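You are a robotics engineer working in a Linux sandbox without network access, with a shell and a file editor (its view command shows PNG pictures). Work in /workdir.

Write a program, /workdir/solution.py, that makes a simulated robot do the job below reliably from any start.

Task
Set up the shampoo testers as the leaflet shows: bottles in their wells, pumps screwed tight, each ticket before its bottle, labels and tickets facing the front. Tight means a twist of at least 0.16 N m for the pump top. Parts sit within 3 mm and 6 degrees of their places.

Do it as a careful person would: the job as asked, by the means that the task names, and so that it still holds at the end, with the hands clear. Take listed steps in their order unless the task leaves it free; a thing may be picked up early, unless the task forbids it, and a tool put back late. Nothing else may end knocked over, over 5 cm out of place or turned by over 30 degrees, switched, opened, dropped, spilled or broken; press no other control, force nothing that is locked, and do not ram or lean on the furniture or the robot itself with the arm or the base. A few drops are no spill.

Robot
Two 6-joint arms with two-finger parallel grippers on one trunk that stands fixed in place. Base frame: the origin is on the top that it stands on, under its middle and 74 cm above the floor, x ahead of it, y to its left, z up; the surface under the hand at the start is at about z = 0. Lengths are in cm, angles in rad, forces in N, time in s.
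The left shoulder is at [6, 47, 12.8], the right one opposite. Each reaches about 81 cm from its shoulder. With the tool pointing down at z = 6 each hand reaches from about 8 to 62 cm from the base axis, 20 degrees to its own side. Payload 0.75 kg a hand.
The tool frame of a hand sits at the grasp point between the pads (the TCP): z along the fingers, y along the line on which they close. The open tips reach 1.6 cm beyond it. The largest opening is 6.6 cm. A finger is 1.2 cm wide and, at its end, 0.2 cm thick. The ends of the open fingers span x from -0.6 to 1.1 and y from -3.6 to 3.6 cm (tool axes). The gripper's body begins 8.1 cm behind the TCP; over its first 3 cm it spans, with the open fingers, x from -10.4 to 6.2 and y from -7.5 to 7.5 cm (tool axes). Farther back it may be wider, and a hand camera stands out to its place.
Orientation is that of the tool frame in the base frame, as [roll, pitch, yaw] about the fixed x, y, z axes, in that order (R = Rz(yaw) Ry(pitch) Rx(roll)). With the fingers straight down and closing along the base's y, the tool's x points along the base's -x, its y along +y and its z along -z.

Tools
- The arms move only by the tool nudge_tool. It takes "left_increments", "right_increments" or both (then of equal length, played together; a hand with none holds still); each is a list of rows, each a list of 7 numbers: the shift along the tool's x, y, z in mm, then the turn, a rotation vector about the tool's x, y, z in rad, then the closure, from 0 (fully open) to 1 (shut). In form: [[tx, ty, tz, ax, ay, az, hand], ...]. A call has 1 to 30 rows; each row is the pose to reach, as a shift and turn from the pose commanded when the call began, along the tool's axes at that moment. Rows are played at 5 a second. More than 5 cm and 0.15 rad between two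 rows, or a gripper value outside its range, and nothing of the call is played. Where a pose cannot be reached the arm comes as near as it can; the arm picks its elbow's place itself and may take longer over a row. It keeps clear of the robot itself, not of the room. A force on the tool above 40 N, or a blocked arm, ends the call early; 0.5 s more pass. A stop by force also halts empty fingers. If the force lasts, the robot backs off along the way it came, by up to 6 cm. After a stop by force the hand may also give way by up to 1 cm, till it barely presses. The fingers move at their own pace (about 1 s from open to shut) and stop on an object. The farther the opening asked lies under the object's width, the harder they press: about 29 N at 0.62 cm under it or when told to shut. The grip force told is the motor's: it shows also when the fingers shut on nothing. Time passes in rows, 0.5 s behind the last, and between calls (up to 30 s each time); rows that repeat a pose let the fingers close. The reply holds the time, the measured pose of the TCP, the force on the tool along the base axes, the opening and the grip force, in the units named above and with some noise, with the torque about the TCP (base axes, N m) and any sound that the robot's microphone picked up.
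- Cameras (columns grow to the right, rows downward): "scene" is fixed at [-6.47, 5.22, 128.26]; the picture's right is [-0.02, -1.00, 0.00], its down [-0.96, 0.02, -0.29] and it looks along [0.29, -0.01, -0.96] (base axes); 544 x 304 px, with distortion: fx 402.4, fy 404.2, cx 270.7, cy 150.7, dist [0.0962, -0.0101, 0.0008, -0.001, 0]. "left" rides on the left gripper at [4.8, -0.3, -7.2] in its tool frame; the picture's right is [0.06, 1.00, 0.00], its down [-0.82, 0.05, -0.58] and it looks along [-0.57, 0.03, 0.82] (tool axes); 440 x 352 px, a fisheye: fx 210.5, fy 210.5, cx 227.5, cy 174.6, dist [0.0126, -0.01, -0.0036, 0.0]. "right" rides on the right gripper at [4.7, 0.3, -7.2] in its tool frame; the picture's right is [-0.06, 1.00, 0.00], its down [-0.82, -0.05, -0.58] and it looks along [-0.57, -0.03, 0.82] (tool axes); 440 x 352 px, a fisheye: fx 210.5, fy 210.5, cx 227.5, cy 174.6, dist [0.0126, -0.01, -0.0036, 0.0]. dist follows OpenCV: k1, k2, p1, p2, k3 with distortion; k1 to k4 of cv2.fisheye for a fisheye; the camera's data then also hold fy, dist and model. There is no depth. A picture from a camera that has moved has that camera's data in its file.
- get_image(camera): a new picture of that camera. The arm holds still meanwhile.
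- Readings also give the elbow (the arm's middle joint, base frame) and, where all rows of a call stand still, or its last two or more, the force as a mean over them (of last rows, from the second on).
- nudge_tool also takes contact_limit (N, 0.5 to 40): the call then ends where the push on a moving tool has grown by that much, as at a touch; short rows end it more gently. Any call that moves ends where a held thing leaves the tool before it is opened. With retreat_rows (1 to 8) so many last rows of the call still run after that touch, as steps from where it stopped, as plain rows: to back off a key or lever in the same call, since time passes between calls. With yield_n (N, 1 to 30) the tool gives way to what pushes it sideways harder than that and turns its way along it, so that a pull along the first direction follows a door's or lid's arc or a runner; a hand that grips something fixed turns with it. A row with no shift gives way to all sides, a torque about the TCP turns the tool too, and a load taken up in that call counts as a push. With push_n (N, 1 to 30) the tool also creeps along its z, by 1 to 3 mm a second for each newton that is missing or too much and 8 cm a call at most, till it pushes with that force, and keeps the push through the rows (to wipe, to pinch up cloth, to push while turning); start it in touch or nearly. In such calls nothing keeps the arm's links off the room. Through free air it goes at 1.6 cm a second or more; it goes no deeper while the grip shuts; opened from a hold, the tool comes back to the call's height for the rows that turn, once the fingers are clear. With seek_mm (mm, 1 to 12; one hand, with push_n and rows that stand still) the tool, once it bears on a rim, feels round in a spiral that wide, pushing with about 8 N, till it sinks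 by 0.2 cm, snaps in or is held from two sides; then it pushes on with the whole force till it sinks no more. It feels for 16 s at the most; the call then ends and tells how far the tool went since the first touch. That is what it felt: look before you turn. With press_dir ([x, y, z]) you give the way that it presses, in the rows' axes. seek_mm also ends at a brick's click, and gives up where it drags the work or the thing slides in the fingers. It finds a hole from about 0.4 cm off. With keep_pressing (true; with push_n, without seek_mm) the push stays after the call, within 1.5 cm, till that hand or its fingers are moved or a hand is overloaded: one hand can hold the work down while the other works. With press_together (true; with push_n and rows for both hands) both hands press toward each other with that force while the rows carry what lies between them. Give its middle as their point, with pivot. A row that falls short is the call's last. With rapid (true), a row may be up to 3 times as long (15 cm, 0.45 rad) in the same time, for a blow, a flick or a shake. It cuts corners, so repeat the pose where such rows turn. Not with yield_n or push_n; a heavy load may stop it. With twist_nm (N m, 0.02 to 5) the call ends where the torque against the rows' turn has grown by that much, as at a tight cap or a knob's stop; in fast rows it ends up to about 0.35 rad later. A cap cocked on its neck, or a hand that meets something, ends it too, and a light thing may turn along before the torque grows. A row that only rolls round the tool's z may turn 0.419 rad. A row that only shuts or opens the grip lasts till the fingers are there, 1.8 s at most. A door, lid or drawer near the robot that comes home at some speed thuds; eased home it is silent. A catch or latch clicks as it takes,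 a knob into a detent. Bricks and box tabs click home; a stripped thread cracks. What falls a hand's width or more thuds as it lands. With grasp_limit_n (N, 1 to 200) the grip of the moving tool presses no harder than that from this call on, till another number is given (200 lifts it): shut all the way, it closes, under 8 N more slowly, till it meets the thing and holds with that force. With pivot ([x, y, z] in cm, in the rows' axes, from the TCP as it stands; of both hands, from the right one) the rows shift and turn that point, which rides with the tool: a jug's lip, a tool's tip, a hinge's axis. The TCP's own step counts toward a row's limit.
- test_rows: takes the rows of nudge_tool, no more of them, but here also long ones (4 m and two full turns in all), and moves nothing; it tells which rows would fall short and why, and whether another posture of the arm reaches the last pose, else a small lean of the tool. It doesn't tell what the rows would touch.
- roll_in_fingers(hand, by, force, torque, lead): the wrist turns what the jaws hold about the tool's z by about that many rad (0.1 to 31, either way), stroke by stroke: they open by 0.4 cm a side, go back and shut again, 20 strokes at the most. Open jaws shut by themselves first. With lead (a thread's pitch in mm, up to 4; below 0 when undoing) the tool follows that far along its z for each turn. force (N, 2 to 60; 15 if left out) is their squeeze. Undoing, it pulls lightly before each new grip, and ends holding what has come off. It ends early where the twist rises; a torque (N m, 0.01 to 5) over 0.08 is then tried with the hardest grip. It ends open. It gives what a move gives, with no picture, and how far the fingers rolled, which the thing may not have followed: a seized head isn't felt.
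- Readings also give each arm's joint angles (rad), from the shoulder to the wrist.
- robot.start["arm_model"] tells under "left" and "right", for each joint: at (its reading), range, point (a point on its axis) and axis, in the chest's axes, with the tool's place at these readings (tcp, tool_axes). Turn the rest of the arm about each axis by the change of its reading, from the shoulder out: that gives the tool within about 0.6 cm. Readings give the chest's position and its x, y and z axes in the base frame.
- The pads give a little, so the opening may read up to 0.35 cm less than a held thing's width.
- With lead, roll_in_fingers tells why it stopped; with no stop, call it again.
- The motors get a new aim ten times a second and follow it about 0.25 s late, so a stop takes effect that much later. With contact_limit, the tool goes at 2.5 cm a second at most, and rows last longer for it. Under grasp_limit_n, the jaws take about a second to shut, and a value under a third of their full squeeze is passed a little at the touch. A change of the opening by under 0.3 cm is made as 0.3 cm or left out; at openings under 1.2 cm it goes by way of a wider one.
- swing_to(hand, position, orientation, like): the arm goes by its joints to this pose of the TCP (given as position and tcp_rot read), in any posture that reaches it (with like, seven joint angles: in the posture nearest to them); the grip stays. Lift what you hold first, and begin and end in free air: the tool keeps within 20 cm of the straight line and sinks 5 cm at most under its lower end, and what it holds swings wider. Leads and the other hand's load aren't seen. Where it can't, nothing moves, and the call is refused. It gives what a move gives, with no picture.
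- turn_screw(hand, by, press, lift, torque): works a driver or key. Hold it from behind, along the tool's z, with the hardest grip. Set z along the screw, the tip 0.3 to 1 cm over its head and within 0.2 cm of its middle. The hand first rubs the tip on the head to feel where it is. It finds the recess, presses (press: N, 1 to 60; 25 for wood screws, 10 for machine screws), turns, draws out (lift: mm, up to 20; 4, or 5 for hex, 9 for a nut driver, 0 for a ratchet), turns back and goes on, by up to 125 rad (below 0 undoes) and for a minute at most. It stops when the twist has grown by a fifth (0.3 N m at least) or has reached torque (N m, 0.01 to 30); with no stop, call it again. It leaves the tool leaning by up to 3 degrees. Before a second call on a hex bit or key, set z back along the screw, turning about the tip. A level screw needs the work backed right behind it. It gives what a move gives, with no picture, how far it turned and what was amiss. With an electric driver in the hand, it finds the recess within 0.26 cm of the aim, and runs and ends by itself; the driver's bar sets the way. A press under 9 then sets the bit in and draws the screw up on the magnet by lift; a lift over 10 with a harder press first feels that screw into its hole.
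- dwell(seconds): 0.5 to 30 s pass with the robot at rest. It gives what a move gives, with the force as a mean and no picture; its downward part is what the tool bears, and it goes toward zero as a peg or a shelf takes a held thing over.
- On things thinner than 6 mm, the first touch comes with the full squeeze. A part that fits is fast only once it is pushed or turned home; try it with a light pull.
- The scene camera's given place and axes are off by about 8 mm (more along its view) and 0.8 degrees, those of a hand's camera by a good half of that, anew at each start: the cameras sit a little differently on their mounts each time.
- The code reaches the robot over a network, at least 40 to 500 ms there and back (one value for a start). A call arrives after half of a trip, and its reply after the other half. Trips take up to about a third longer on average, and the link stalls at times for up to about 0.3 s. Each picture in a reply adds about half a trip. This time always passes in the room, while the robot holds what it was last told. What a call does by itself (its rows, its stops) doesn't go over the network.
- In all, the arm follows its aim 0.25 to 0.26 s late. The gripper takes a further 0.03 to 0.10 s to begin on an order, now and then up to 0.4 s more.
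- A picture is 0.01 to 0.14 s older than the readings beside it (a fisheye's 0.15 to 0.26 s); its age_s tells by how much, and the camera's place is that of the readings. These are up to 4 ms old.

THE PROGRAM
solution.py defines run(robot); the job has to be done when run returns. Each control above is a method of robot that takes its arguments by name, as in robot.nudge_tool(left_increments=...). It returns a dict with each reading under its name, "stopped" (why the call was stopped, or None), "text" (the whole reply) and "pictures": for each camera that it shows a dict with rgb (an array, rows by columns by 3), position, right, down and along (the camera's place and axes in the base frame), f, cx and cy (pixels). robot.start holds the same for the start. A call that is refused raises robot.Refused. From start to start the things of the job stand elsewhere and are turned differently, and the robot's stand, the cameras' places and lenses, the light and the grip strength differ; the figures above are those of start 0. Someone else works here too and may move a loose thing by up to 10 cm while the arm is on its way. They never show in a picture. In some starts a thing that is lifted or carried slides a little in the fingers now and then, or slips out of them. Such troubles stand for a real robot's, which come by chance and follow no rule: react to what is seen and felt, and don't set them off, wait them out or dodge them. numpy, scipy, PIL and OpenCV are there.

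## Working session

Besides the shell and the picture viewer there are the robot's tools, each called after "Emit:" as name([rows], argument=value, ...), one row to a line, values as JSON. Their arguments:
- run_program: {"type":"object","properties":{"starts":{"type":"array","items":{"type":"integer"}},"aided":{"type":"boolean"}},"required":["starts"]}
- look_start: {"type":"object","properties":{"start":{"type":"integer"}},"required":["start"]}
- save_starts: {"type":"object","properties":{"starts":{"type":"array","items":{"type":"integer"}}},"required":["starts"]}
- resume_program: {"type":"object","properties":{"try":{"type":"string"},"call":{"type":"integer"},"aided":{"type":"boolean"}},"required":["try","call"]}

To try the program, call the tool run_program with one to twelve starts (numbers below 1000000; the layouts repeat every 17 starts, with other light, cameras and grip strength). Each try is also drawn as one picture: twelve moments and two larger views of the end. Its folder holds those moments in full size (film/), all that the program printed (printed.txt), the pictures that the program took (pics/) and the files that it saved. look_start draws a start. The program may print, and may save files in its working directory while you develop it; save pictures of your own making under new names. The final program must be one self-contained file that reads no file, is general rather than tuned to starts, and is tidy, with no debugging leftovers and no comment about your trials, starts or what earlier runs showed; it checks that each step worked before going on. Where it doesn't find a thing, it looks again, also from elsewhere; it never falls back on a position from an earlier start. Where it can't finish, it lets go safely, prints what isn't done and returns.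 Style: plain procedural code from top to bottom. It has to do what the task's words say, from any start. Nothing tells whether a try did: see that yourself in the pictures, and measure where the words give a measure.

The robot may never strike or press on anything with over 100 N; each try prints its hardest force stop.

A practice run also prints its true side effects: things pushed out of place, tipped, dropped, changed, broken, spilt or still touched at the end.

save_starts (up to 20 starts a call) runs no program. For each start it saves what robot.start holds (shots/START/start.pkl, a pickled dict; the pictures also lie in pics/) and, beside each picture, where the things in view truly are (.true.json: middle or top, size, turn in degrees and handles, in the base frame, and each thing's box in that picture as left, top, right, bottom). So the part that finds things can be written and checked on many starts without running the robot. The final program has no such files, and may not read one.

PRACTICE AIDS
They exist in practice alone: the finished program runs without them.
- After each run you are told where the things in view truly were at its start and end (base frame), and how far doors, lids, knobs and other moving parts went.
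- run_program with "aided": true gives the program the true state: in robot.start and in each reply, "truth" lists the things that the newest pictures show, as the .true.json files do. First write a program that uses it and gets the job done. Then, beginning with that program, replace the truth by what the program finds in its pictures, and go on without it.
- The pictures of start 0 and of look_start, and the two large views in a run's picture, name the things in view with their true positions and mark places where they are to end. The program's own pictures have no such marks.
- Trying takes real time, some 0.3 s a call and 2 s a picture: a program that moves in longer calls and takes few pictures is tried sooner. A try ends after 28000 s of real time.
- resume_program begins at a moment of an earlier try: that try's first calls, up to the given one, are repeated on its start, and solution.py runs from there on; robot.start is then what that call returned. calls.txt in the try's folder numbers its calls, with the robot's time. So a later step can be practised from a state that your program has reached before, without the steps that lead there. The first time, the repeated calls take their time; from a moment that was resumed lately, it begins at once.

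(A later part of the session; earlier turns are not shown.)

```bash
cd /workdir && cp tmp/final_v2.py solution.py && cat src/h_plan.py && cat p3.py && ls runs/063_start161 | head -30
```

```text
# ---------------------------------------------------------------- planning a move of a thing
# A grasp is the tool's pose in the thing's frame. The ease of a step runs from 0 (impossible)
# to 1 (ample room for the arm and its joints).

APPROACH, HOVER = 5.5, .6
LIFT = {'bottle': 3.6, 'ticket': 2.8, 'pump': 2}
ENTRY = {'bottle': 3.6, 'ticket': 2.5, 'pump': 9.8}


def make_grasp(T, width, opening, cost, final=True, pinch=0):
    return dict(T=T, width=width, opening=opening, cost=cost, final=final, pinch=pinch)


def is_upright(T):
    return T[2, 2] > .9


def top_roll(T):
    """The turn about a lying part's axis that brings its x on top."""
    return np.arctan2(T[2, 1], T[2, 0])


def bottle_grasps(T):
    """Near the shoulder; one that has fallen over is also taken across its body."""
    spots = [(tilt, 7.2) for tilt in range(-60, 61, 15)]
    if not is_upright(T):
        spots += [(way * tilt, z) for way, tilt, z in product((-1, 1), range(75, 136, 15), (2.5, 4.5, 6.5))]
    return [make_grasp(pose(rz(quarter * np.pi / 2) @ ry(rad(tilt)) @ DOWN, (0, 0, z)), 4.32, opening,
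                       min(abs(tilt) / 60, 1.6) ** 2 + 6.2 - opening, abs(tilt) <= 60)
            for quarter, (tilt, z), opening in product(range(4), spots, (6.2, 5.5))]


def ticket_grasps(T):
    """By the faces at the top edge; a fallen one is pinched by two edges with the fingers' ends.

    A pinch begins hovering over a face, and holds the way from there down to the edges."""
    out = []
    for half, tilt, x in product((0, np.pi), (0, -12, 12, -25, 25, -40, 40), (0, -1.6, 1.6)):
        G = pose(rz(half) @ ry(rad(tilt)) @ DOWN, (x, 0, TICKET_TOP - 1.1))
        out += [make_grasp(G @ shift(z=-1.3), .3, 1.7, (tilt / 45) ** 2 + abs(x) / 4)] * int(T[2, 2] > .5)
    pinches = product((-1, 1), range(4), rad([0, -22, 22, -35, 35, -44, 44, -52, 52]), (0, -1.2, 1.2))
    for up, quarter, tilt, x in () if is_upright(T) else pinches:
        face = pose(rx(-up * np.pi / 2) @ rz(quarter * np.pi / 2), (0, 0, TICKET_TOP / 2))
        G = face @ pose(ry(tilt) @ DOWN, (x, 0, HOVER - .15 + .55 * abs(np.sin(tilt)))) @ shift(z=-1.6)
        out.append(make_grasp(G, 6 if quarter % 2 else TICKET_TOP, FULL_OPENING, abs(tilt),
                              pinch=-up * (HOVER + .25)))
    return out


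def pump_grasps(T):
    """By the collar, or by the tube to draw the pump out into the open."""
    def grip(z, tilt, lean, swing, back):
        R = rz(top_roll(T) + rad(lean)) @ ry(rad(tilt)) @ DOWN @ rz(rad(swing))
        return pose(R, (0, 0, z)) @ shift(z=-back)

    lying, out = abs(T[2, 2]) < .6, []
    leans = (0, -7, 7, -13, 13) if lying else range(0, 360, 20)
    for tilt, lean, swing in product(range(40, 141, 10), leans, (0, 180)):
        askew = lying * abs(lean) / 13
        cost = ((tilt - 65) / 60) ** 2 + .8 * askew + .2 * (swing == 0)
        out.append(make_grasp(grip(.8, tilt, lean, swing, .55 + .45 * askew), 3.1, 4.6 - .5 * askew,
                              cost, (60 if swing else 40) <= tilt <= 90))
    random = np.random.default_rng(0)
    for k in range(1600):
        z = -1.2 if k % 5 == 0 else random.uniform(-7.4, -2.9)
        tilt, lean, swing = random.normal([90, 0, 0], [25, 22 if lying else 180, 5])
        cost = 1 + ((tilt - 90) / 70) ** 2 + lying * abs(lean) / 60 + abs(swing) / 20 - z / 8
        width = .9 if z > -2 else .4
        out.append(make_grasp(grip(z, tilt, lean, swing + 180 * (k % 2), 1.05), width, width + 1.1,
                              cost, False))
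    return out


def grasps_of(name):
    kind, T = nodes[name]['kind'], place(name)
    grasps = {'bottle': bottle_grasps, 'ticket': ticket_grasps, 'pump': pump_grasps}[family(name)](T)
    own = room_of(SHAPES[kind]['boxes'])
    return [g for g in grasps if gaps(hand_spheres(g['T'], g['opening']), own).min() > .1]


def ease(side, poses, opening, room, load=None):
    postures, least = [], 1
    for T in poses:
        postures.append(inverse(side, T))
        if joint_room(postures[-1]) <= .04:
            return 0
        least = min(least, (joint_room(postures[-1]) - .03) / .15, (postures[-1][2] - .38) / .35)
    if abs(np.diff(postures, axis=0)).max(initial=0) > 1.2:
        return 0
    for q in postures:
        least = min(least, clearance(side, q, opening, room, load) - .1)
        if least <= 0:
            return 0
    return least


def ease_at(side, name, grasp, T, height, room):
    """The ease of reaching a thing at T with open fingers and of lifting it this high."""
    at = T @ grasp['T']
    least = ease(side, [at @ shift(z=-back) for back in (0, 1.8, 3.6, APPROACH)], grasp['opening'],
                 room)
    if least:
        least = min(least, ease(side, [shift(z=height * s) @ at for s in (.5, 1)], grasp['width'],
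                                room))
        before, after = (gaps(filling(name, shift(z=z) @ T), room).min()
                         for z in (0, height))
        least *= after > min(.1, before - .3)
    return least


def rest_slots():
    return [place('rest') @ shift(k * REST_PITCH, 0, REST_FLOOR) for k in (-1, 0, 1)]


def free_slots(ticket):
    """The ticket's possible poses in the frame of the rest."""
    taken = [place(other)[:3, 3] for other in things() if 'ticket' in other and other != ticket]
    return [inv(place('rest')) @ S @ pose(rz(half)) for S in rest_slots() for half in (0, np.pi)
            if all(norm(p - S[:3, 3]) > 4 for p in taken)]


def postures_on_top(name):
    """The ways in which a part can be put down on the top, given how it lies now."""
    T = place(name)
    if family(name) == 'pump':
        nozzle = np.clip(wrap(top_roll(T) + np.pi / 2), -1.8, 1.8)
        return [pose(ry(-np.pi / 2) @ rz(np.pi / 2 - nozzle), (0, 0, COLLAR_RADIUS))]
    if family(name) == 'ticket':
        return [pose(rx(up * np.pi / 2), (0, 0, .15)) for up in (-1, 1) if up * T[2, 1] > -.5]
    roll = np.round(top_roll(T) / np.pi * 2) * np.pi / 2
    return [np.eye(4)] + [pose(ry(-np.pi / 2) @ rz(-roll), (0, 0, 2.21))] * (not is_upright(T))


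def resting_places(name, room):
    """The support and the poses in which a part can be put down for a while, the roomier ones first."""
    T, found = place(name), []
    if family(name) == 'ticket' and is_upright(T):
        return 'rest', [place('rest') @ slot for slot in free_slots(name)]
    for posture, x, y, yaw in product(postures_on_top(name), range(12, 50, 3), range(-36, 40, 3),
                                      rad(np.arange(0, 360, 30))):
        X = flat_pose(x, y, yaw) @ posture
        gap = gaps(filling(name, X), room).min()
        if gap > 2.5:
            found.append((norm(X[:2, 3] - T[:2, 3]) / 15 - min(gap, 6) / 2, X))
    return None, [X for _, X in sorted(found, key=lambda entry: entry[0])]


def can_carry(side, name, grasp, start, end, room):
    load = filling(name, inv(grasp['T']))
    a, b = (inverse(side, T @ grasp['T']) for T in (start, end))
    upright = family(name) == 'bottle' and is_upright(start)
    return find_path(side, a, b, grasp['width'], room, load, upright) is not None


def alike(A, B):
    distance, angle = apart(A, B)
    return distance < 1.5 and angle < .2


def distinct(entries, count):
    """The cheapest of the entries (cost, arm, grasp, ...) whose arms or grasps differ clearly."""
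    kept = []
    for entry in sorted(entries, key=lambda entry: entry[0]):
        if len(kept) < count and not any(entry[1] == other[1] and alike(entry[2]['T'], other[2]['T'])
                                         for other in kept):
            kept.append(entry)
    return kept


def plan_move(name, support, goals):
    """The next move of a part: to one of its goals on the support if possible, else to a rest.

    Returns the arm, the grasp, the next support and the pose on it, or None."""
    T, kind, grasps = place(name), family(name), grasps_of(name)
    goals = [place(support) @ goal for goal in goals]
    rooms = {side: obstacles(side, [name]) for side in MIRROR}

    def effort(side, grasp, X, height):
        value = ease_at(side, name, grasp, X, height, rooms[side])
        failures = sum(side == arm and alike(X @ grasp['T'], tool) for arm, tool in belief['failed'])
        return 2 * (1 - value) ** 2 + failures if value else np.inf

    def cheapest(options, under, height, final):
        for cost, side, grasp, X in sorted(options, key=lambda option: option[0])[:20]:
            if can_carry(side, name, grasp, shift(z=LIFT[kind]) @ T, shift(z=height) @ X, rooms[side]):
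                return dict(cost=cost, side=side, grasp=grasp, start=T, support=under,
                            to=inv(place(under)) @ X, final=final)

    picks, ends, direct, detours = [], [], [], []
    for side, grasp in product(MIRROR, grasps):
        pick = grasp['cost'] + effort(side, grasp, T, LIFT[kind])
        puts = sorted((effort(side, grasp, X, ENTRY[kind]), k)
                      for k, X in enumerate(goals * grasp['final']))
        puts = [(put, goals[k]) for put, k in puts[:3] if put < np.inf]
        ends += [(grasp['cost'] + min([5] + [put for put, _ in puts]), side, grasp)] * grasp['final']
        if pick < np.inf:
            picks.append((pick, side, grasp))
            direct += [(pick + put, side, grasp, X) for put, X in puts]
    best = cheapest(direct, support, ENTRY[kind], True)
    if best and best['cost'] < 1.6 or not picks:
        return best
    picks, ends = distinct(picks, 10), distinct(ends, 24 if kind == 'pump' else 90)
    under, places = resting_places(name, rooms['left'])
    for X in places:
        firsts = [(pick + effort(side, grasp, X, LIFT[kind]), side, grasp) for pick, side, grasp in picks]
        firsts = [first for first in firsts if first[0] < np.inf]
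        if firsts:
            second = min([8] + [end + effort(side, grasp, X, LIFT[kind]) for end, side, grasp in ends])
            detours += [(1 + first + second, side, grasp, X) for first, side, grasp in firsts[:2]]
        if sum(detour[0] < picks[0][0] + 4 for detour in detours) >= 40:
            break
    detour = cheapest(detours, under, LIFT[kind], False)
    return min(filter(None, [best, detour]), key=lambda plan: plan['cost'], default=None)


def next_move(name, support, goals):
    """A fallen ticket is first stood up in the rest or in its slot, facing either way."""
    if 'ticket' in name and not is_upright(place(name)):
        plans = [plan_move(name, 'rest', free_slots(name)),
                 plan_move(name, support, [goals[0], goals[0] @ pose(rz(np.pi))])]
        return min(filter(None, plans), key=lambda plan: plan['cost'], default=None)
    on_other_bottle = 'pump' in name and nodes[name]['parent'] not in (None, support)
    return None if on_other_bottle else plan_move(name, support, goals)
import sys,pickle,glob,time
sys.path.insert(0,'/workdir')
import lib
from lib import *
np.set_printoptions(precision=2,suppress=True,linewidth=180)
def load(path):
    n,a,b,c,extra=pickle.load(open(path,'rb')); nodes.clear(); nodes.update(a); belief.clear(); belief.update(b); hands.clear(); hands.update(c); return extra
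def chain(name,flip=False):
    x=(list(HUES).index(name.split()[0])-1)*9.5; goals=[shift(x,SLOT_Y,SLOT_FLOOR) if 'ticket' in name else shift(x,WELL_Y,WELL_FLOOR)]; out=[]
    for _ in range(7):
        t=time.time(); plan=next_move(name,'stand',goals)
        if not plan: return out+['NONE']
        G=plan['start']@plan['grasp']['T']; X=place(plan['support'])@plan['to']
        out.append(f"{plan['side'][0]}{np.degrees(np.arccos(-G[2,2])):.0f} c{plan['cost']:.1f}>{plan['support'] or X[:2,3].round()} {time.time()-t:.0f}s")
        add_node(name,plan['to'],spread(.1,1),plan['support'],name)
        if flip and plan['support']: reframe(name,UPSIDE_DOWN,name); flip=False; out.append('flip')
        if is_in_place(name,'stand',goals[0]): break
    return out
if __name__=='__main__':
  for path in ['133/cp_plan416a','134/cp_plan254f','132/cp_plan403a','135/cp_plan278f']:
    for flip in (0,1):
        name=load(f'runs/058_start{path}.pkl')['name']; T=place(name); print(path,T[2,1].round(1),' | '.join(chain(name,flip)),flush=True)
calls.txt
cp_120.pkl
cp_151.pkl
cp_183.pkl
cp_215.pkl
cp_263.pkl
cp_312.pkl
cp_394.pkl
cp_439.pkl
cp_490.pkl
cp_561.pkl
cp_580.pkl
cp_584.pkl
cp_588.pkl
cp_608.pkl
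cp_612.pkl
cp_616.pkl
cp_98.pkl
cp_plan120f.pkl
cp_plan120p.pkl
cp_plan151o.pkl
cp_plan183a.pkl
cp_plan215p.pkl
cp_plan263p.pkl
cp_plan394p.pkl
cp_plan439p.pkl
cp_plan561p.pkl
cp_plan588p.pkl
cp_plan616p.pkl
cp_plan98p.pkl
```

```bash
cd /workdir && cat runs/063_start161/printed.txt | cut -c1-220 | grep -v '^$' | head -150; cat src/l_handle.py src/z_run.py
```

```text
   4     8  explore 
  44    88   find stand -> True 
  44    88   find rest -> True 
  44    88   find holder -> True 
  44    88   find leaflet -> True 
  44    88   find fig bottle -> True 
  44    88   find olive bottle -> True 
  44    88   find almond bottle -> True 
  44    88   find fig ticket -> True 
  44    88   find olive ticket -> True 
  44    88   find almond ticket -> True 
  44    88   read_leaflet  -> ('fig', 'olive', 'almond') 
  47   101   look#0 stand:95/151 
  50   106   look#1 stand:98/84 
  53   110   look#2 stand:85/128 
  56   115   look#3 stand:71/70 
  56   115   find pump 1 -> True (12s)
  56   115   study fig bottle
  60   137    look#4 fig bott:67/78 
  60   137    find_label fig bottle [-0.03  0.    0.    0.49] ok
  60   137   confirm fig bottle -> True 
  60   137   study olive bottle
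  63   142    look#5 olive bo:84/65~0.1,3 
  63   142    find_label olive bottle [0.   0.   0.45 0.  ] ok
  63   142   confirm olive bottle -> True 
  63   142   study almond bottle
  66   148    look#6 stand:85/128 almond b:94/76 
  66   148    find_label almond bottle [-0.03  0.68  0.08 -0.  ] ok
  66   148   confirm almond bottle -> True 
  66   148   study fig ticket
  69   155    look#7 stand:90/171 fig tick:93/32 
  69   155    find_label fig ticket [-0.42  0.42] ok
  69   155   confirm fig ticket -> True 
  69   155   study olive ticket
  72   162    look#8 stand:86/176 olive ti:90/32 
  72   162    find_label olive ticket [-0.48  0.46] ok
  72   162   confirm olive ticket -> True 
  72   162   study almond ticket
  75   166    look#9 stand:87/209 almond t:96/32 
  75   166    find_label almond ticket [-0.47  0.47] ok
  75   166   confirm almond ticket -> True 
  75   166   study pump 1
  79   174    look#10 stand:80/106 pump 1:71/50 
  82   179    look#11 stand:74/96 pump 1:85/49 
  82   179   confirm pump 1 -> True (6s)
  82   179   study pump 2
  85   191    look#12 stand:65/69 pump 2:83/47 
  88   196    look#13 pump 2:72/77 
  88   196   confirm pump 2 -> True (5s)
  88   196   study pump 3
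  92   210    look#14 stand:69/93 pump 3:66/65 
  95   214    look#15 stand:83/142 pump 3:68/70~0.5,4 
  98   225    look#16 stand:57/101! pump 3:85/69~0.5,10 
  98   225   confirm pump 3 -> True (10s)
  98   225  free_pumps 
  98   225   locate pump 1 -> True 
  98   225   plan_move pump 1 stand -> <right tilt108 w0.4 c3.2 [ 21. -24.]> (3s)
  98   225   pick_up pump 1 <right tilt108 w0.4 c3.2 [ 21. -24.]>
 104   248    look#17 stand:85/110 pump 1:74/148~0.0,6 
 107   251    look#18 stand:39/51! pump 1:89/148~0.1,6 
 110   257    grip pump 1 open 0.32 tipz 1.26 Fz -0.6
 113   260    look#19 stand:51/59! pump 1:83/118~0.2,1 
 113   260   put_down pump 1 <right tilt108 w0.4 c3.2 [ 21. -24.]>
 115   264    lower 0 -> True -0.52 Fz 5.8
 120   270    look#20 stand:64/23! pump 1:77/151~0.5,11 
 120   270   locate pump 1 -> True 
 120   270   plan_move pump 1 stand -> <right tilt60 w3.1 c0.0 final> 
 120   270   locate pump 2 -> True 
 120   270   plan_move pump 2 stand -> <right tilt60 w3.1 c0.0 final> 
 120   270   locate pump 3 -> True 
 120   270   plan_move pump 3 stand -> None (43s)
 120   270  put_in_place fig bottle stand
 120   270   locate fig bottle -> True 
 120   270   plan_move fig bottle stand -> <left tilt0 w4.3 c0.0 final> 
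 120   270   pick_up fig bottle <left tilt0 w4.3 c0.0 final>
 125   311    look#21 stand:81/203 fig bott:83/89 
 128   314    look#22 stand:76/202 fig bott:82/101 
 131   319    grip fig bottle open 4.37 tipz 5.67 Fz -0.5
 134   322    look#23 stand:94/128 fig bott:83/89 
 134   322   put_down fig bottle <left tilt0 w4.3 c0.0 final>
 137   327    look#24 fig bott:89/91 stand:88/152 est[-9.44 1.45 6.15 yaw-0 tilt1] true[-9.29 1.62 foot6.1 yaw-1 tilt1]
 142   333    look#25 fig bott:89/92 stand:88/165 est[-9.50 1.78 3.99 yaw-0 tilt0] true[-9.38 1.82 foot3.9 yaw-1 tilt0]
 145   337    lower 1.7 -> True 1.19 Fz -0.5
 146   339    lower 0 -> True 0.01 Fz 13.0
 151   345    look#26 stand:85/293 fig bott:94/74 est[-9.56 1.80 0.83 yaw-0 tilt0] true[-9.48 1.83 foot0.8 yaw-1 tilt0]
 151   345   locate fig bottle -> True 
 151   345  put_in_place olive bottle stand
 151   345   locate olive bottle -> True 
 151   345   plan_move olive bottle stand -> <left tilt0 w4.3 c0.0 final> 
 151   345   pick_up olive bottle <left tilt0 w4.3 c0.0 final>
 155   352    look#27 stand:68/157 olive bo:81/90 
 158   355    look#28 stand:67/152 olive bo:79/99 
 161   360    grip olive bottle open 4.37 tipz 5.78 Fz 0.1
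 164   364    look#29 stand:66/70 olive bo:87/89 
 164   364   put_down olive bottle <left tilt0 w4.3 c0.0 final>
 167   370    look#30 olive bo:86/89 stand:91/141 est[-0.06 1.54 6.45 yaw-1 tilt1] true[0.04 1.60 foot6.4 yaw-2 tilt1]
 175   379    look#31 olive bo:91/89 stand:88/132 est[0.06 1.85 4.01 yaw-0 tilt0] true[0.07 1.90 foot4.0 yaw-1 tilt0]
 177   382    lower 1.7 -> True 1.45 Fz -0.7
 178   384    lower 0 -> True 0.04 Fz 9.0
 183   390    look#32 stand:84/241 olive bo:98/75 est[0.01 1.85 0.85 yaw-1 tilt0] true[0.17 1.89 foot0.8 yaw-1 tilt0]
 183   390   locate olive bottle -> True 
 183   390  put_in_place almond bottle stand
 183   390   locate almond bottle -> True 
 183   390   plan_move almond bottle stand -> <left tilt15 w4.3 c0.1 final> 
 183   390   pick_up almond bottle <left tilt15 w4.3 c0.1 final>
 187   397    look#33 stand:79/101 almond b:89/142 
 190   401    look#34 stand:41/83! almond b:79/167 
 192   405    grip almond bottle open 4.37 tipz 5.65 Fz 7.6
 195   408    look#35 stand:42/84! almond b:87/151 
 195   408   put_down almond bottle <left tilt15 w4.3 c0.1 final>
 199   418    look#36 almond b:84/151 stand:87/130 est[9.48 1.56 6.23 yaw-0 tilt0] true[9.57 1.57 foot6.2 yaw-0 tilt0]
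 202   421    look#37 almond b:84/151 stand:87/117 est[9.42 1.76 3.97 yaw0 tilt0] true[9.49 1.78 foot3.9 yaw-0 tilt0]
 209   431    lower 1.7 -> True 1.32 Fz 0.4
 210   433    lower 0 -> True 0.03 Fz 5.6
 215   438    look#38 stand:80/173 almond b:97/122 est[9.47 1.71 0.82 yaw0 tilt0] true[9.49 1.78 foot0.8 yaw-0 tilt0]
 215   438   locate almond bottle -> True 
 215   438  put_in_place pump 1 fig bottle
 215   438   locate pump 1 -> True 
 215   438   plan_move pump 1 fig bottle -> <right tilt70 w3.1 c2.1 final> (16s)
 215   438   pick_up pump 1 <right tilt70 w3.1 c2.1 final>
 221   471    look#39 pump 1:87/143 
 224   474    look#40 pump 1:78/132 
 228   480    grip pump 1 open 3.01 tipz 0.83 Fz 3.0
 231   483    look#41 pump 1:67/112 
 231   483   put_down pump 1 <right tilt70 w3.1 c2.1 final>
 236   490    DROP pump 1 from [ 32.03 -16.54   5.6 ] to [ 25.28 -10.5    1.2 ] tilt 90 yaw -85.0
 236   490    go_to failed right [35.18 19.7  23.56] q [ 1.33  0.97  0.42 -0.93  0.89  1.  ]
 236   490   put_down -> False 
 236   490   let_go right 4.33
 238   492    lose pump 1 -> None 
 242   498   look#42 stand:84/116 
 245   503   look#43 stand:87/56 
 248   507   look#44 stand:90/25 
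 251   514   look#45 
 255   524   look#46 stand:79/67 
 255   524   recheck_fixtures  -> None 
 255   524   find_fallen pump 1 True 0.76 [ 23.94 -16.39   1.55] [-0.99 -0.12 -0.03] (46s)
 255   524   study pump 1
 260   570    look#47 pump 1:84/67 
 263   577    look#48 pump 1:78/81 
 263   577   confirm pump 1 -> True (48s)
 263   577   locate pump 1 -> True (50s)
 263   577   plan_move pump 1 fig bottle -> <right tilt70 w3.1 c2.3 final> 
 263   577   pick_up pump 1 <right tilt70 w3.1 c2.3 final>
 267   588    look#49 stand:83/48 pump 1:83/138~0.0,6 
 270   592    look#50 pump 1:83/132 
 274   598    grip pump 1 open 3.0 tipz 0.95 Fz 0.0
 277   601    look#51 pump 1:80/111 
 277   601   put_down pump 1 <right tilt70 w3.1 c2.3 final>
 281   611    look#52 pump 1:79/112 fig bott:0/0! est[-9.44 1.90 22.76 yaw156 tilt0] 


# ---------------------------------------------------------------- picking up and putting down

GRIP_FORCE, PINCH_FORCE = {'bottle': 20, 'ticket': 30, 'pump': 20}, 12
INSIDE = {'bottle': 1.7, 'ticket': 1, 'pump': 1.2}
DIPS = {'ticket': [(0, 0), (0, 0), (-.2, 0), (.2, 0), (0, -.1), (0, .1), (-.2, -.1), (.2, .1),
                   (-.2, .1), (.2, -.1), (-.4, 0), (.4, 0)],
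        'pump': [(0, 0), (0, 0), (-.2, 0), (.2, 0), (-.1, .17), (.1, -.17), (.1, .17), (-.1, -.17)]}
GRIP_PLAY = spread(.15, (2, 4, 2))
SEAT_PLAY = {'bottle': spread((.12, .12, .05), (.7, .7, 2.5)), 'pump': spread((.1, .1, .3), (1.5, 1.5, 4)),
             'ticket': spread((.12, .05, .05), (2, .7, 1))}


def grasp_pose(name, plan):
    """The pose of the tool for the planned grasp. A pump's roll plays no part in it."""
    T = place(name)
    if 'pump' in name:
        T = T @ pose(rz(yaw_of(inv(T) @ plan['start'])))
    return T @ plan['grasp']['T']


def back_off(robot, side, distance=APPROACH):
    slide(robot, side, place(side) @ shift(z=-distance))


def let_go(robot, side, opening):
    """Lowers what the hand holds as far as it can and lets go. That has to be looked for again."""
    name, room = load_of(side), obstacles(side)
    if name and not hands[side]['emptied']:
        load, width = load_spheres(side) + [0, 0, 0, .6], nodes[side + ' arm']['opening']
        lower_poses = (shift(z=-depth) @ place(side) for depth in np.arange(.5, 60, .5))
        for T in list(takewhile(lambda T: ease(side, [T], width, room, load), lower_poses))[-1:]:
            slide(robot, side, T)
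    relax(robot, side)
    set_opening(robot, side, opening)
    if name:
        lose(name)
    back_off(robot, side)


def is_held(plan):
    side, width = plan['side'], plan['grasp']['width']
    return not hands[side]['emptied'] and nodes[side + ' arm']['opening'] > max(width - .9, .06)


def close_in(robot, name, plan):
    """Brings the open fingers round the part by sight. Tells whether they got there."""
    side, planned = plan['side'], grasp_pose(name, plan)
    set_opening(robot, side, plan['grasp']['opening'])
    if not travel(robot, side, planned @ shift(z=-APPROACH)):
        return False
    for back, tolerance, least in ((2.6, .3, .47), (0, .16, .33)):
        names = ['rest', name] if nodes[name]['parent'] == 'rest' else [name]
        if name not in look(robot, side, names, least)['found']:
            lose(name)
        distance, angle = apart(planned, grasp_pose(name, plan))
        if (not is_known(name) or distance > 1 or angle > .2
                or not reach(robot, side, grasp_pose(name, plan) @ shift(z=-back), tolerance)):
            slide(robot, side, planned @ shift(z=-APPROACH))
            return False
    return True


def note_grip(name, side):
    """The part now moves with the hand. A flat one lies square in the middle between the fingers."""
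    T = relative(name, side)
    A = adjoint(inv(T))
    attach(name, side, A @ GRIP_PLAY @ A.T)
    if is_held_by_faces(name):
        T = pose(turn(np.cross(T[:3, 1], [0, np.sign(T[1, 1]), 0]))) @ T
        add_node(name, shift(y=-T[1, 3]) @ T, A @ spread((.15, .03, .15), (.3, 2, .3)) @ A.T, side, name)


def pick_up(robot, name, plan):
    """Tells whether the part is now in the hand and lifted."""
    side, grasp = plan['side'], plan['grasp']
    if not close_in(robot, name, plan):
        return False
    if grasp['pinch']:
        slide(robot, side, place(name) @ shift(y=grasp['pinch']) @ grasp['T'], .4)
    force = PINCH_FORCE if grasp['pinch'] else GRIP_FORCE[family(name)]
    opening = set_opening(robot, side, 0, grasp_limit_n=force)[side + '_opening']
    note_grip(name, side)
    if abs(opening - grasp['width']) < .5 and is_held(plan):
        slide(robot, side, shift(z=LIFT[family(name)]) @ place(side))
        if is_held(plan):
            look(robot, side, [name], .4)
            return True
    let_go(robot, side, grasp['opening'])
    return False


def tool_over(name, plan, height):
    """The pose of the tool that holds the part this high over its next place.

    A pump keeps the planned roll of the hand, and on the top it levels itself."""
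    T = shift(z=height) @ place(plan['support']) @ plan['to']
    if 'pump' in name:
        if not plan['support']:
            return T @ plan['grasp']['T']
        T = T @ pose(rz(yaw_of(plan['grasp']['T'] @ nodes[name]['T'])))
    return T @ inv(nodes[name]['T'])


def offset_of(name, plan):
    return (place(name) - place(plan['support']) @ plan['to'])[:3, 3]


def look_at_load(robot, name, plan):
    """Looks at the held part and its next support. Returns which of them were seen.

    Of a ticket, the holding hand sees how it stands across its slot, the watching hand the rest."""
    side, support = plan['side'], plan['support']
    loosen(name, slack_of(name) / 16 if 'ticket' in name else spread(.05, 1))
    seen = set(look(robot, side, [name] + [support] * bool(support), .4)['found'])
    if plan['watched']:
        loosen(OTHER[side], spread(.2, .4))
        view = snapshot(robot, OTHER[side])
        if track(view, support, .4)['good'] and track(view, name, .4, slack_of(name))['good']:
            seen.add(name)
    return seen


def line_up(robot, name, plan, height):
    """Corrects the pose of the held part over its place. Tells whether it could do so by sight."""
    unseen = {name} if 'pump' in name else {name, plan['support']} - {None}
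    for attempt in range(3):
        if is_held(plan) and (unseen or attempt < 2):
            unseen -= look_at_load(robot, name, plan)
            reach(robot, plan['side'], tool_over(name, plan, height + 1.5 * bool(unseen)), .1)
    return is_held(plan) and not unseen


def lower(robot, name, plan, height):
    """Lowers the held part, aiming a little deeper. Tells whether it has come down that far."""
    if is_held(plan):
        slide(robot, plan['side'], tool_over(name, plan, height - .4), .7)
    return is_held(plan) and offset_of(name, plan)[2] < height + .45


def feel_in(robot, side):
    """Lets the held part feel for its hole while pressing lightly downwards."""
    relax(robot, side)
    down = place(side)[:3, :3].T @ [0, 0, -1]
    send(robot, side, [hands[side]['command']] * 3, push_n=6, seek_mm=3, press_dir=down.tolist())
    get_in_step(robot, side)


def dip_in(robot, name, plan, high, low):
    """Dips the held part lightly at its place and round about, making up for the arm's drift.

    Tells whether it has come down from the one height to the other."""
    drift = np.zeros(3)
    for x, y in DIPS[family(name)]:
        aim = place(plan['support'])[:3, :2] @ [x, y]
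        for height in (high, low):
            slide(robot, plan['side'], shift(*aim - drift) @ tool_over(name, plan, height), .6)
        miss = offset_of(name, plan) - aim
        if miss[2] < low + .3 or not is_held(plan):
            return is_held(plan)
        drift[:2] += .6 * np.clip(miss[:2], -.15, .15)
    return False


def insert(robot, name, plan):
    """Brings the held part from above into its well, slot or bottle. Tells whether it is in."""
    side, kind = plan['side'], family(name)
    for attempt in range(3):
        if not line_up(robot, name, plan, ENTRY[kind] - .4):
            break
        if kind == 'ticket':
            entered = dip_in(robot, name, plan, ENTRY[kind] - .3, INSIDE[kind] + .1)
            look_at_load(robot, name, plan)
            if entered and abs(place(name)[2, 0]) < .08:
                return True
        elif kind == 'bottle' or lower(robot, name, plan, 3.4) and line_up(robot, name, plan, 3):
            if not lower(robot, name, plan, INSIDE[kind]) and attempt and is_held(plan):
                feel_in(robot, side)
            if is_held(plan) and offset_of(name, plan)[2] < INSIDE[kind] + .45:
                return True
        if is_held(plan):
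            slide(robot, side, tool_over(name, plan, ENTRY[kind]), 1)
    return False


def put_down(robot, name, plan):
    """Carries the held part to its next place and lets go. Tells whether that went through."""
    side, kind, support = plan['side'], family(name), plan['support']
    upright = kind == 'bottle' and is_upright(place(name))
    if not any(is_held(plan) and travel(robot, side, tool_over(name, plan, height), upright=upright)
               for height in ((ENTRY[kind] + 2, ENTRY[kind]) if support else (LIFT[kind],))):
        return False
    plan = dict(plan, watched=kind == 'ticket' and support and watch_ticket(robot, OTHER[side], name))
    if not (insert(robot, name, plan) if support else
            not is_upright(plan['to']) or line_up(robot, name, plan, LIFT[kind] - .4)):
        return False
    lower(robot, name, plan, 0)
    relax(robot, side)
    set_opening(robot, side, plan['grasp']['opening'])
    T = plan['to']
    if kind == 'pump' and support:
        T = flat_pose(0, 0, yaw_of(relative(name, support)), T[2, 3] + .25)
        belief['screwed'][support] = 0
        belief['tight'].discard(support)
    add_node(name, T, SEAT_PLAY[kind], support, nodes[name]['kind'])
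    back_off(robot, side)
    seen = look(robot, OTHER[side] if plan['watched'] else side, [name], .45)['found']
    label_unseen = support and nodes[name]['kind'].endswith(('body', 'card'))
    if not (study(robot, name, []) if label_unseen else seen or look_closely(robot, name, [])):
        lose(name)
    return True


def put_aside(robot, name, plan):
    """Puts the held part down wherever the arm can. Tells whether it did."""
    side = plan['side']
    grasp, room = dict(plan['grasp'], T=inv(nodes[name]['T'])), obstacles(side)
    support, places = resting_places(name, room)
    places = (X for X in places if ease_at(side, name, grasp, X, 3.6, room) > .3)
    return any(put_down(robot, name, dict(plan, grasp=grasp, support=support, to=inv(place(support)) @ X))
               for X in islice(places, 3))


def move(robot, name, plan):
    """One planned move. If the part cannot be put down as planned, it goes back or aside."""
    side, grasp = plan['side'], plan['grasp']
    back = dict(plan, support=nodes[name]['parent'], to=nodes[name]['T'])
    if not pick_up(robot, name, plan):
        belief['failed'].append((side, plan['start'] @ grasp['T']))
    elif not put_down(robot, name, plan):
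        if is_held(plan):
            belief['failed'].append((side, place(plan['support']) @ plan['to'] @ grasp['T']))
        if is_held(plan) and (put_down(robot, name, back) or put_aside(robot, name, plan)):
            recheck_fixtures(views_round(robot, place('stand')[:3, 3], 3, 33))
        else:
            let_go(robot, side, grasp['opening'])


def is_in_place(name, support, goal):
    if nodes[name]['parent'] != support:
        return False
    T = nodes[name]['T']
    if 'pump' in name:
        return norm(T[:2, 3]) < .9 and T[2, 3] < goal[2, 3] + 1.3 and T[2, 2] > .97
    distance, angle = apart(T, goal)
    return distance < .5 and angle < rad(8)


def put_in_place(robot, name, support, goals):
    """Brings a part to one of the goals, given in the frame of its support. Tells whether it did."""
    for _ in range(10):
        if not locate(robot, name):
            return False
        if is_in_place(name, support, goals[0]):
            return True
        plan = next_move(name, support, goals)
        if not plan:
            return False
        move(robot, name, plan)
    return is_known(name) and is_in_place(name, support, goals[0])


# ---------------------------------------------------------------- the job

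def free_pumps(robot, columns):
    """While the wells are empty, pumps that lie awkwardly are laid in the open."""
    for pump, x in zip(PUMPS, columns.values()):
        for _ in range(3):
            goals = turned(shift(x, WELL_Y, WELL_FLOOR + SEATED), 15)
            plan = locate(robot, pump) and plan_move(pump, 'stand', goals)
            if not plan or plan['final']:
                break
            move(robot, pump, plan)


def fit_pump(robot, bottle):
    """Puts a pump on the bottle, unless it has one. Returns that pump, or None."""
    def rank(pump):
        parent = nodes.get(pump, {}).get('parent')
        return (parent != bottle) + (parent not in (None, bottle))

    for pump in sorted(PUMPS, key=rank):
        if put_in_place(robot, pump, bottle, turned(shift(z=SEATED), 15)):
            return pump
    return None


def do_steps(robot, columns):
    """Works through the leaflet's steps. Returns the first that could not be done, or None."""
    for hue, x in columns.items():
        if not put_in_place(robot, hue + ' bottle', 'stand', [shift(x, WELL_Y, WELL_FLOOR)]):
            return f'putting the {hue} bottle into its well'
    for hue in columns:
        pump = fit_pump(robot, hue + ' bottle')
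        if not pump:
            return f'putting a pump on the {hue} bottle'
        if not tighten(robot, pump):
            return f'screwing the pump of the {hue} bottle tight'
    for hue, x in columns.items():
        if not put_in_place(robot, hue + ' ticket', 'stand', [shift(x, SLOT_Y, SLOT_FLOOR)]):
            return f'putting the {hue} ticket into its slot'
    return None


def inspect(robot):
    """Looks at the bottles and tickets once more; one that does not show counts as lost."""
    for name in filter(is_known, COLOURED):
        views = []
        loosen(name, spread(.05, 1))
        if not any(look_closely(robot, name, views) for _ in range(3)):
            lose(name)


def set_up_testers(robot):
    """Does the job, checks it and mends what is amiss. Returns what is left undone, or None."""
    for side in MIRROR:
        get_in_step(robot, side)
        park(robot, side)
    order = explore(robot)
    if not order:
        return 'finding the stand and reading the leaflet'
    columns = {hue: (k - 1) * WELL_PITCH for k, hue in enumerate(order)}
    free_pumps(robot, columns)
    undone = do_steps(robot, columns)
    for _ in range(2):
        inspect(robot)
        undone = do_steps(robot, columns)
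        if not undone:
            break
    return undone


def run(robot):
    begin_belief(robot.start)
    begin_hands(robot.start)
    belief['clutter'] = unseen_room(12)
    try:
        undone = set_up_testers(robot)
    except robot.Refused as refusal:
        undone = f'the step in which the robot refused a call ({refusal})'
        for side in MIRROR:
            get_in_step(robot, side)
            if hands[side]['closure']:
                let_go(robot, side, FULL_OPENING)
    for side in MIRROR:
        park(robot, side)
    print(f'Not done: {undone}, and all later steps.' if undone else 'The testers are set up.')
```

```bash
cd /workdir && cat runs/063_start161/printed.txt | cut -c1-200 | grep -v '^$' | sed -n '150,330p' | grep -v 'look#' ; ls runs/063_start161/film runs/063_start161/*.png 2>/dev/null | head -20
```

```text
 287   620    settle 0.57 [-0.5  -0.02 -0.21]
 297   633    lower 3.4 -> True 2.86 Fz 1.4
 306   643    lower 1.2 -> True 0.86 Fz 1.7
 307   644    lower 0 -> True 0.16 Fz 4.0
 312   650   locate pump 1 -> True 
 312   650  tighten pump 1
 317   662   see_nozzle True [ 1.02  0.44 -3.  ] [ 0.02 -0.    9.93] yaw160 sum-0.1 true[yaw156 top14.0 tilt0]
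 324   682   roll 2.91@0.13 did 2.91 False z12.72 Mz0.06 open2.98 g31.8
 330   690   see_nozzle True [1.26 0.54 0.  ] [0.   0.01 9.87] yaw-8 sum2.9 true[yaw-10 top13.8 tilt0]
 338   716   roll 3.06@0.13 did 3.05 False z12.47 Mz0.09 open2.98 g32.2
 344   724   see_nozzle True [ 1.32  0.53 -3.  ] [-0.01  0.02  9.75] yaw-179 sum5.9 true[yaw176 top13.7 tilt0]
 352   749   roll 3.19@0.13 did 3.18 False z12.50 Mz0.09 open3.0 g32.0
 358   757   see_nozzle True [1.25 0.54 3.  ] [0.01 0.01 9.57] yaw-3 sum9.1 true[yaw-7 top13.5 tilt0]
 366   782   roll 3.12@0.13 did 3.11 False z12.32 Mz0.12 open3.0 g31.6
 372   789   see_nozzle True [ 1.32  0.52 -3.  ] [0.01 0.02 9.41] yaw-179 sum12.2 true[yaw175 top13.4 tilt0]
 381   808   roll 3.19@0.13 did 0.16 True z12.20 Mz-0.01 open2.98 g32.5
 383   810   roll 1.20@0.22 did 0.12 True z12.19 Mz0.0 open2.98 g32.1
 386   814   roll -0.08@0.13 did -0.07 False z12.19 Mz-0.07 open2.98 g31.7
 394   824   see_nozzle True [1.07 0.57 0.  ] [0.01 0.   9.37] yaw166 sum12.4 true[yaw164 top13.4 tilt0]
 394   824  put_in_place pump 2 olive bottle
 394   824   locate pump 2 -> True 
 394   824   plan_move pump 2 olive bottle -> <right tilt70 w3.1 c1.9 final> 
 394   824   pick_up pump 2 <right tilt70 w3.1 c1.9 final>
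 406   846    grip pump 2 open 2.95 tipz 0.7 Fz 3.4
 409   849   put_down pump 2 <right tilt70 w3.1 c1.9 final>
 411   852    TEXT heard: thud
 414   857    DROP pump 2 from [36.32  5.06 20.57] to [55.48  3.61  1.3 ] tilt 90 yaw -156.0
 414   857    go_to failed right [36.2  10.51 23.42] q [ 1.36  0.8   0.73 -1.16  1.23  1.39]
 414   857   put_down -> False 
 414   857   let_go right 4.60
 416   860    lose pump 2 -> None 
 433   889   recheck_fixtures  -> None 
 433   889   find_fallen pump 2 True 0.91 [ 42.45 -41.86   1.77] [-0.41  0.91 -0.03] (27s)
 433   889   study pump 2
 439   924   confirm pump 2 -> True (29s)
 439   924   locate pump 2 -> True (30s)
 439   924   plan_move pump 2 olive bottle -> <right tilt80 w3.1 c1.5 final> 
 439   924   pick_up pump 2 <right tilt80 w3.1 c1.5 final>
 454   955    grip pump 2 open 2.98 tipz 0.82 Fz 0.4
 457   958   put_down pump 2 <right tilt80 w3.1 c1.5 final>
 468   978    lower 3.4 -> True 2.81 Fz 1.2
 484   997    lower 1.2 -> True 0.67 Fz 1.4
 485   998    lower 0 -> True 0.12 Fz 3.4
 490  1004   locate pump 2 -> True 
 490  1004  tighten pump 2
 495  1016   see_nozzle True [1.08 0.53 3.  ] [-0.    0.11  9.92] yaw-110 sum0.1 true[yaw-109 top14.0 tilt0]
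 502  1036   roll 3.30@0.13 did 3.29 False z12.44 Mz0.09 open2.98 g32.0
 508  1044   see_nozzle True [ 1.3  0.5 -6. ] [0.   0.11 9.85] yaw68 sum3.2 true[yaw62 top13.8 tilt0]
 516  1067   roll 3.30@0.13 did 3.29 False z12.50 Mz0.06 open2.98 g31.6
 522  1075   see_nozzle True [1.34 0.48 0.  ] [0.01 0.11 9.78] yaw-122 sum6.5 true[yaw-126 top13.6 tilt0]
 531  1103   roll 3.30@0.13 did 3.29 False z12.51 Mz0.07 open3.0 g32.4
 537  1111   see_nozzle True [1.27 0.47 0.  ] [0.01 0.1  9.56] yaw51 sum9.8 true[yaw45 top13.5 tilt0]
 548  1137   roll 3.30@0.13 did 2.51 True z12.32 Mz0.01 open3.0 g31.8
 550  1140   roll 1.20@0.22 did 0.13 True z12.32 Mz-0.01 open3.0 g32.0
 553  1143   roll -0.10@0.13 did -0.09 False z12.32 Mz-0.04 open3.0 g31.7
 561  1153   see_nozzle True [1.37 0.58 0.  ] [0.02 0.05 9.42] yaw-101 sum12.5 true[yaw-101 top13.4 tilt0]
 561  1153  put_in_place pump 3 almond bottle
 561  1153   locate pump 3 -> True 
 561  1153   plan_move pump 3 almond bottle -> None (38s)
 561  1153  put_in_place -> False 
 561  1153  put_in_place pump 1 almond bottle
 561  1153   locate pump 1 -> True 
 561  1153  put_in_place -> False 
 561  1153  put_in_place pump 2 almond bottle
 561  1153   locate pump 2 -> True 
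 561  1153  put_in_place -> False 
 561  1153  inspect 
 580  1220  put_in_place fig bottle stand
 580  1220   locate fig bottle -> True 
 580  1220  put_in_place olive bottle stand
 580  1220   locate olive bottle -> True 
 580  1220  put_in_place almond bottle stand
 580  1220   locate almond bottle -> True 
 580  1220  put_in_place pump 1 fig bottle
 580  1220   locate pump 1 -> True 
 580  1220  tighten pump 1
 584  1228   see_nozzle True [1.15 0.63 0.  ] [0.01 0.   9.36] yaw166 sum12.4 true[yaw164 top13.4 tilt0]
 584  1228  put_in_place pump 2 olive bottle
 584  1228   locate pump 2 -> True 
 584  1228  tighten pump 2
 588  1232   see_nozzle True [1.14 0.39 0.  ] [0.   0.04 9.4 ] yaw-101 sum12.5 true[yaw-101 top13.4 tilt0]
 588  1232  put_in_place pump 3 almond bottle
 588  1232   locate pump 3 -> True 
 588  1232   plan_move pump 3 almond bottle -> None (39s)
 588  1232  put_in_place -> False 
 588  1232  put_in_place pump 1 almond bottle
 588  1232   locate pump 1 -> True 
 588  1232  put_in_place -> False 
 588  1232  put_in_place pump 2 almond bottle
 588  1232   locate pump 2 -> True 
 588  1232  put_in_place -> False 
 588  1232  inspect 
 608  1296  put_in_place fig bottle stand
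 608  1296   locate fig bottle -> True 
 608  1296  put_in_place olive bottle stand
 608  1296   locate olive bottle -> True 
 608  1296  put_in_place almond bottle stand
 608  1296   locate almond bottle -> True 
 608  1296  put_in_place pump 1 fig bottle
 608  1296   locate pump 1 -> True 
 608  1296  tighten pump 1
 612  1304   see_nozzle True [1.26 0.61 0.  ] [0.02 0.   9.37] yaw166 sum12.4 true[yaw164 top13.4 tilt0]
 612  1304  put_in_place pump 2 olive bottle
 612  1304   locate pump 2 -> True 
 612  1304  tighten pump 2
 616  1308   see_nozzle True [1.14 0.48 0.  ] [-0.    0.03  9.37] yaw-101 sum12.5 true[yaw-101 top13.4 tilt0]
 616  1308  put_in_place pump 3 almond bottle
 616  1308   locate pump 3 -> True 
 616  1308   plan_move pump 3 almond bottle -> None (37s)
 616  1308  put_in_place -> False 
 616  1308  put_in_place pump 1 almond bottle
 616  1308   locate pump 1 -> True 
 616  1308  put_in_place -> False 
 616  1308  put_in_place pump 2 almond bottle
 616  1308   locate pump 2 -> True 
 616  1308  put_in_place -> False 
Not done: putting a pump on the almond bottle, and all later steps.
VERDICT FAIL 1342s 618 calls fb 0.1/-1/0 ft 15.3/-10/0! fp 13.4 ob 0.2/0/0 ot 14.6/-10/0! op 13.4 ab 0.0/0/0 at 16.2/-10/0! ap None!
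runs/063_start161/film.png

runs/063_start161/film:
00_0s.png
01_36s.png
02_75s.png
03_141s.png
04_224s.png
05_335s.png
06_480s.png
07_658s.png
08_857s.png
09_1075s.png
10_1265s.png
11_1343s.png
```

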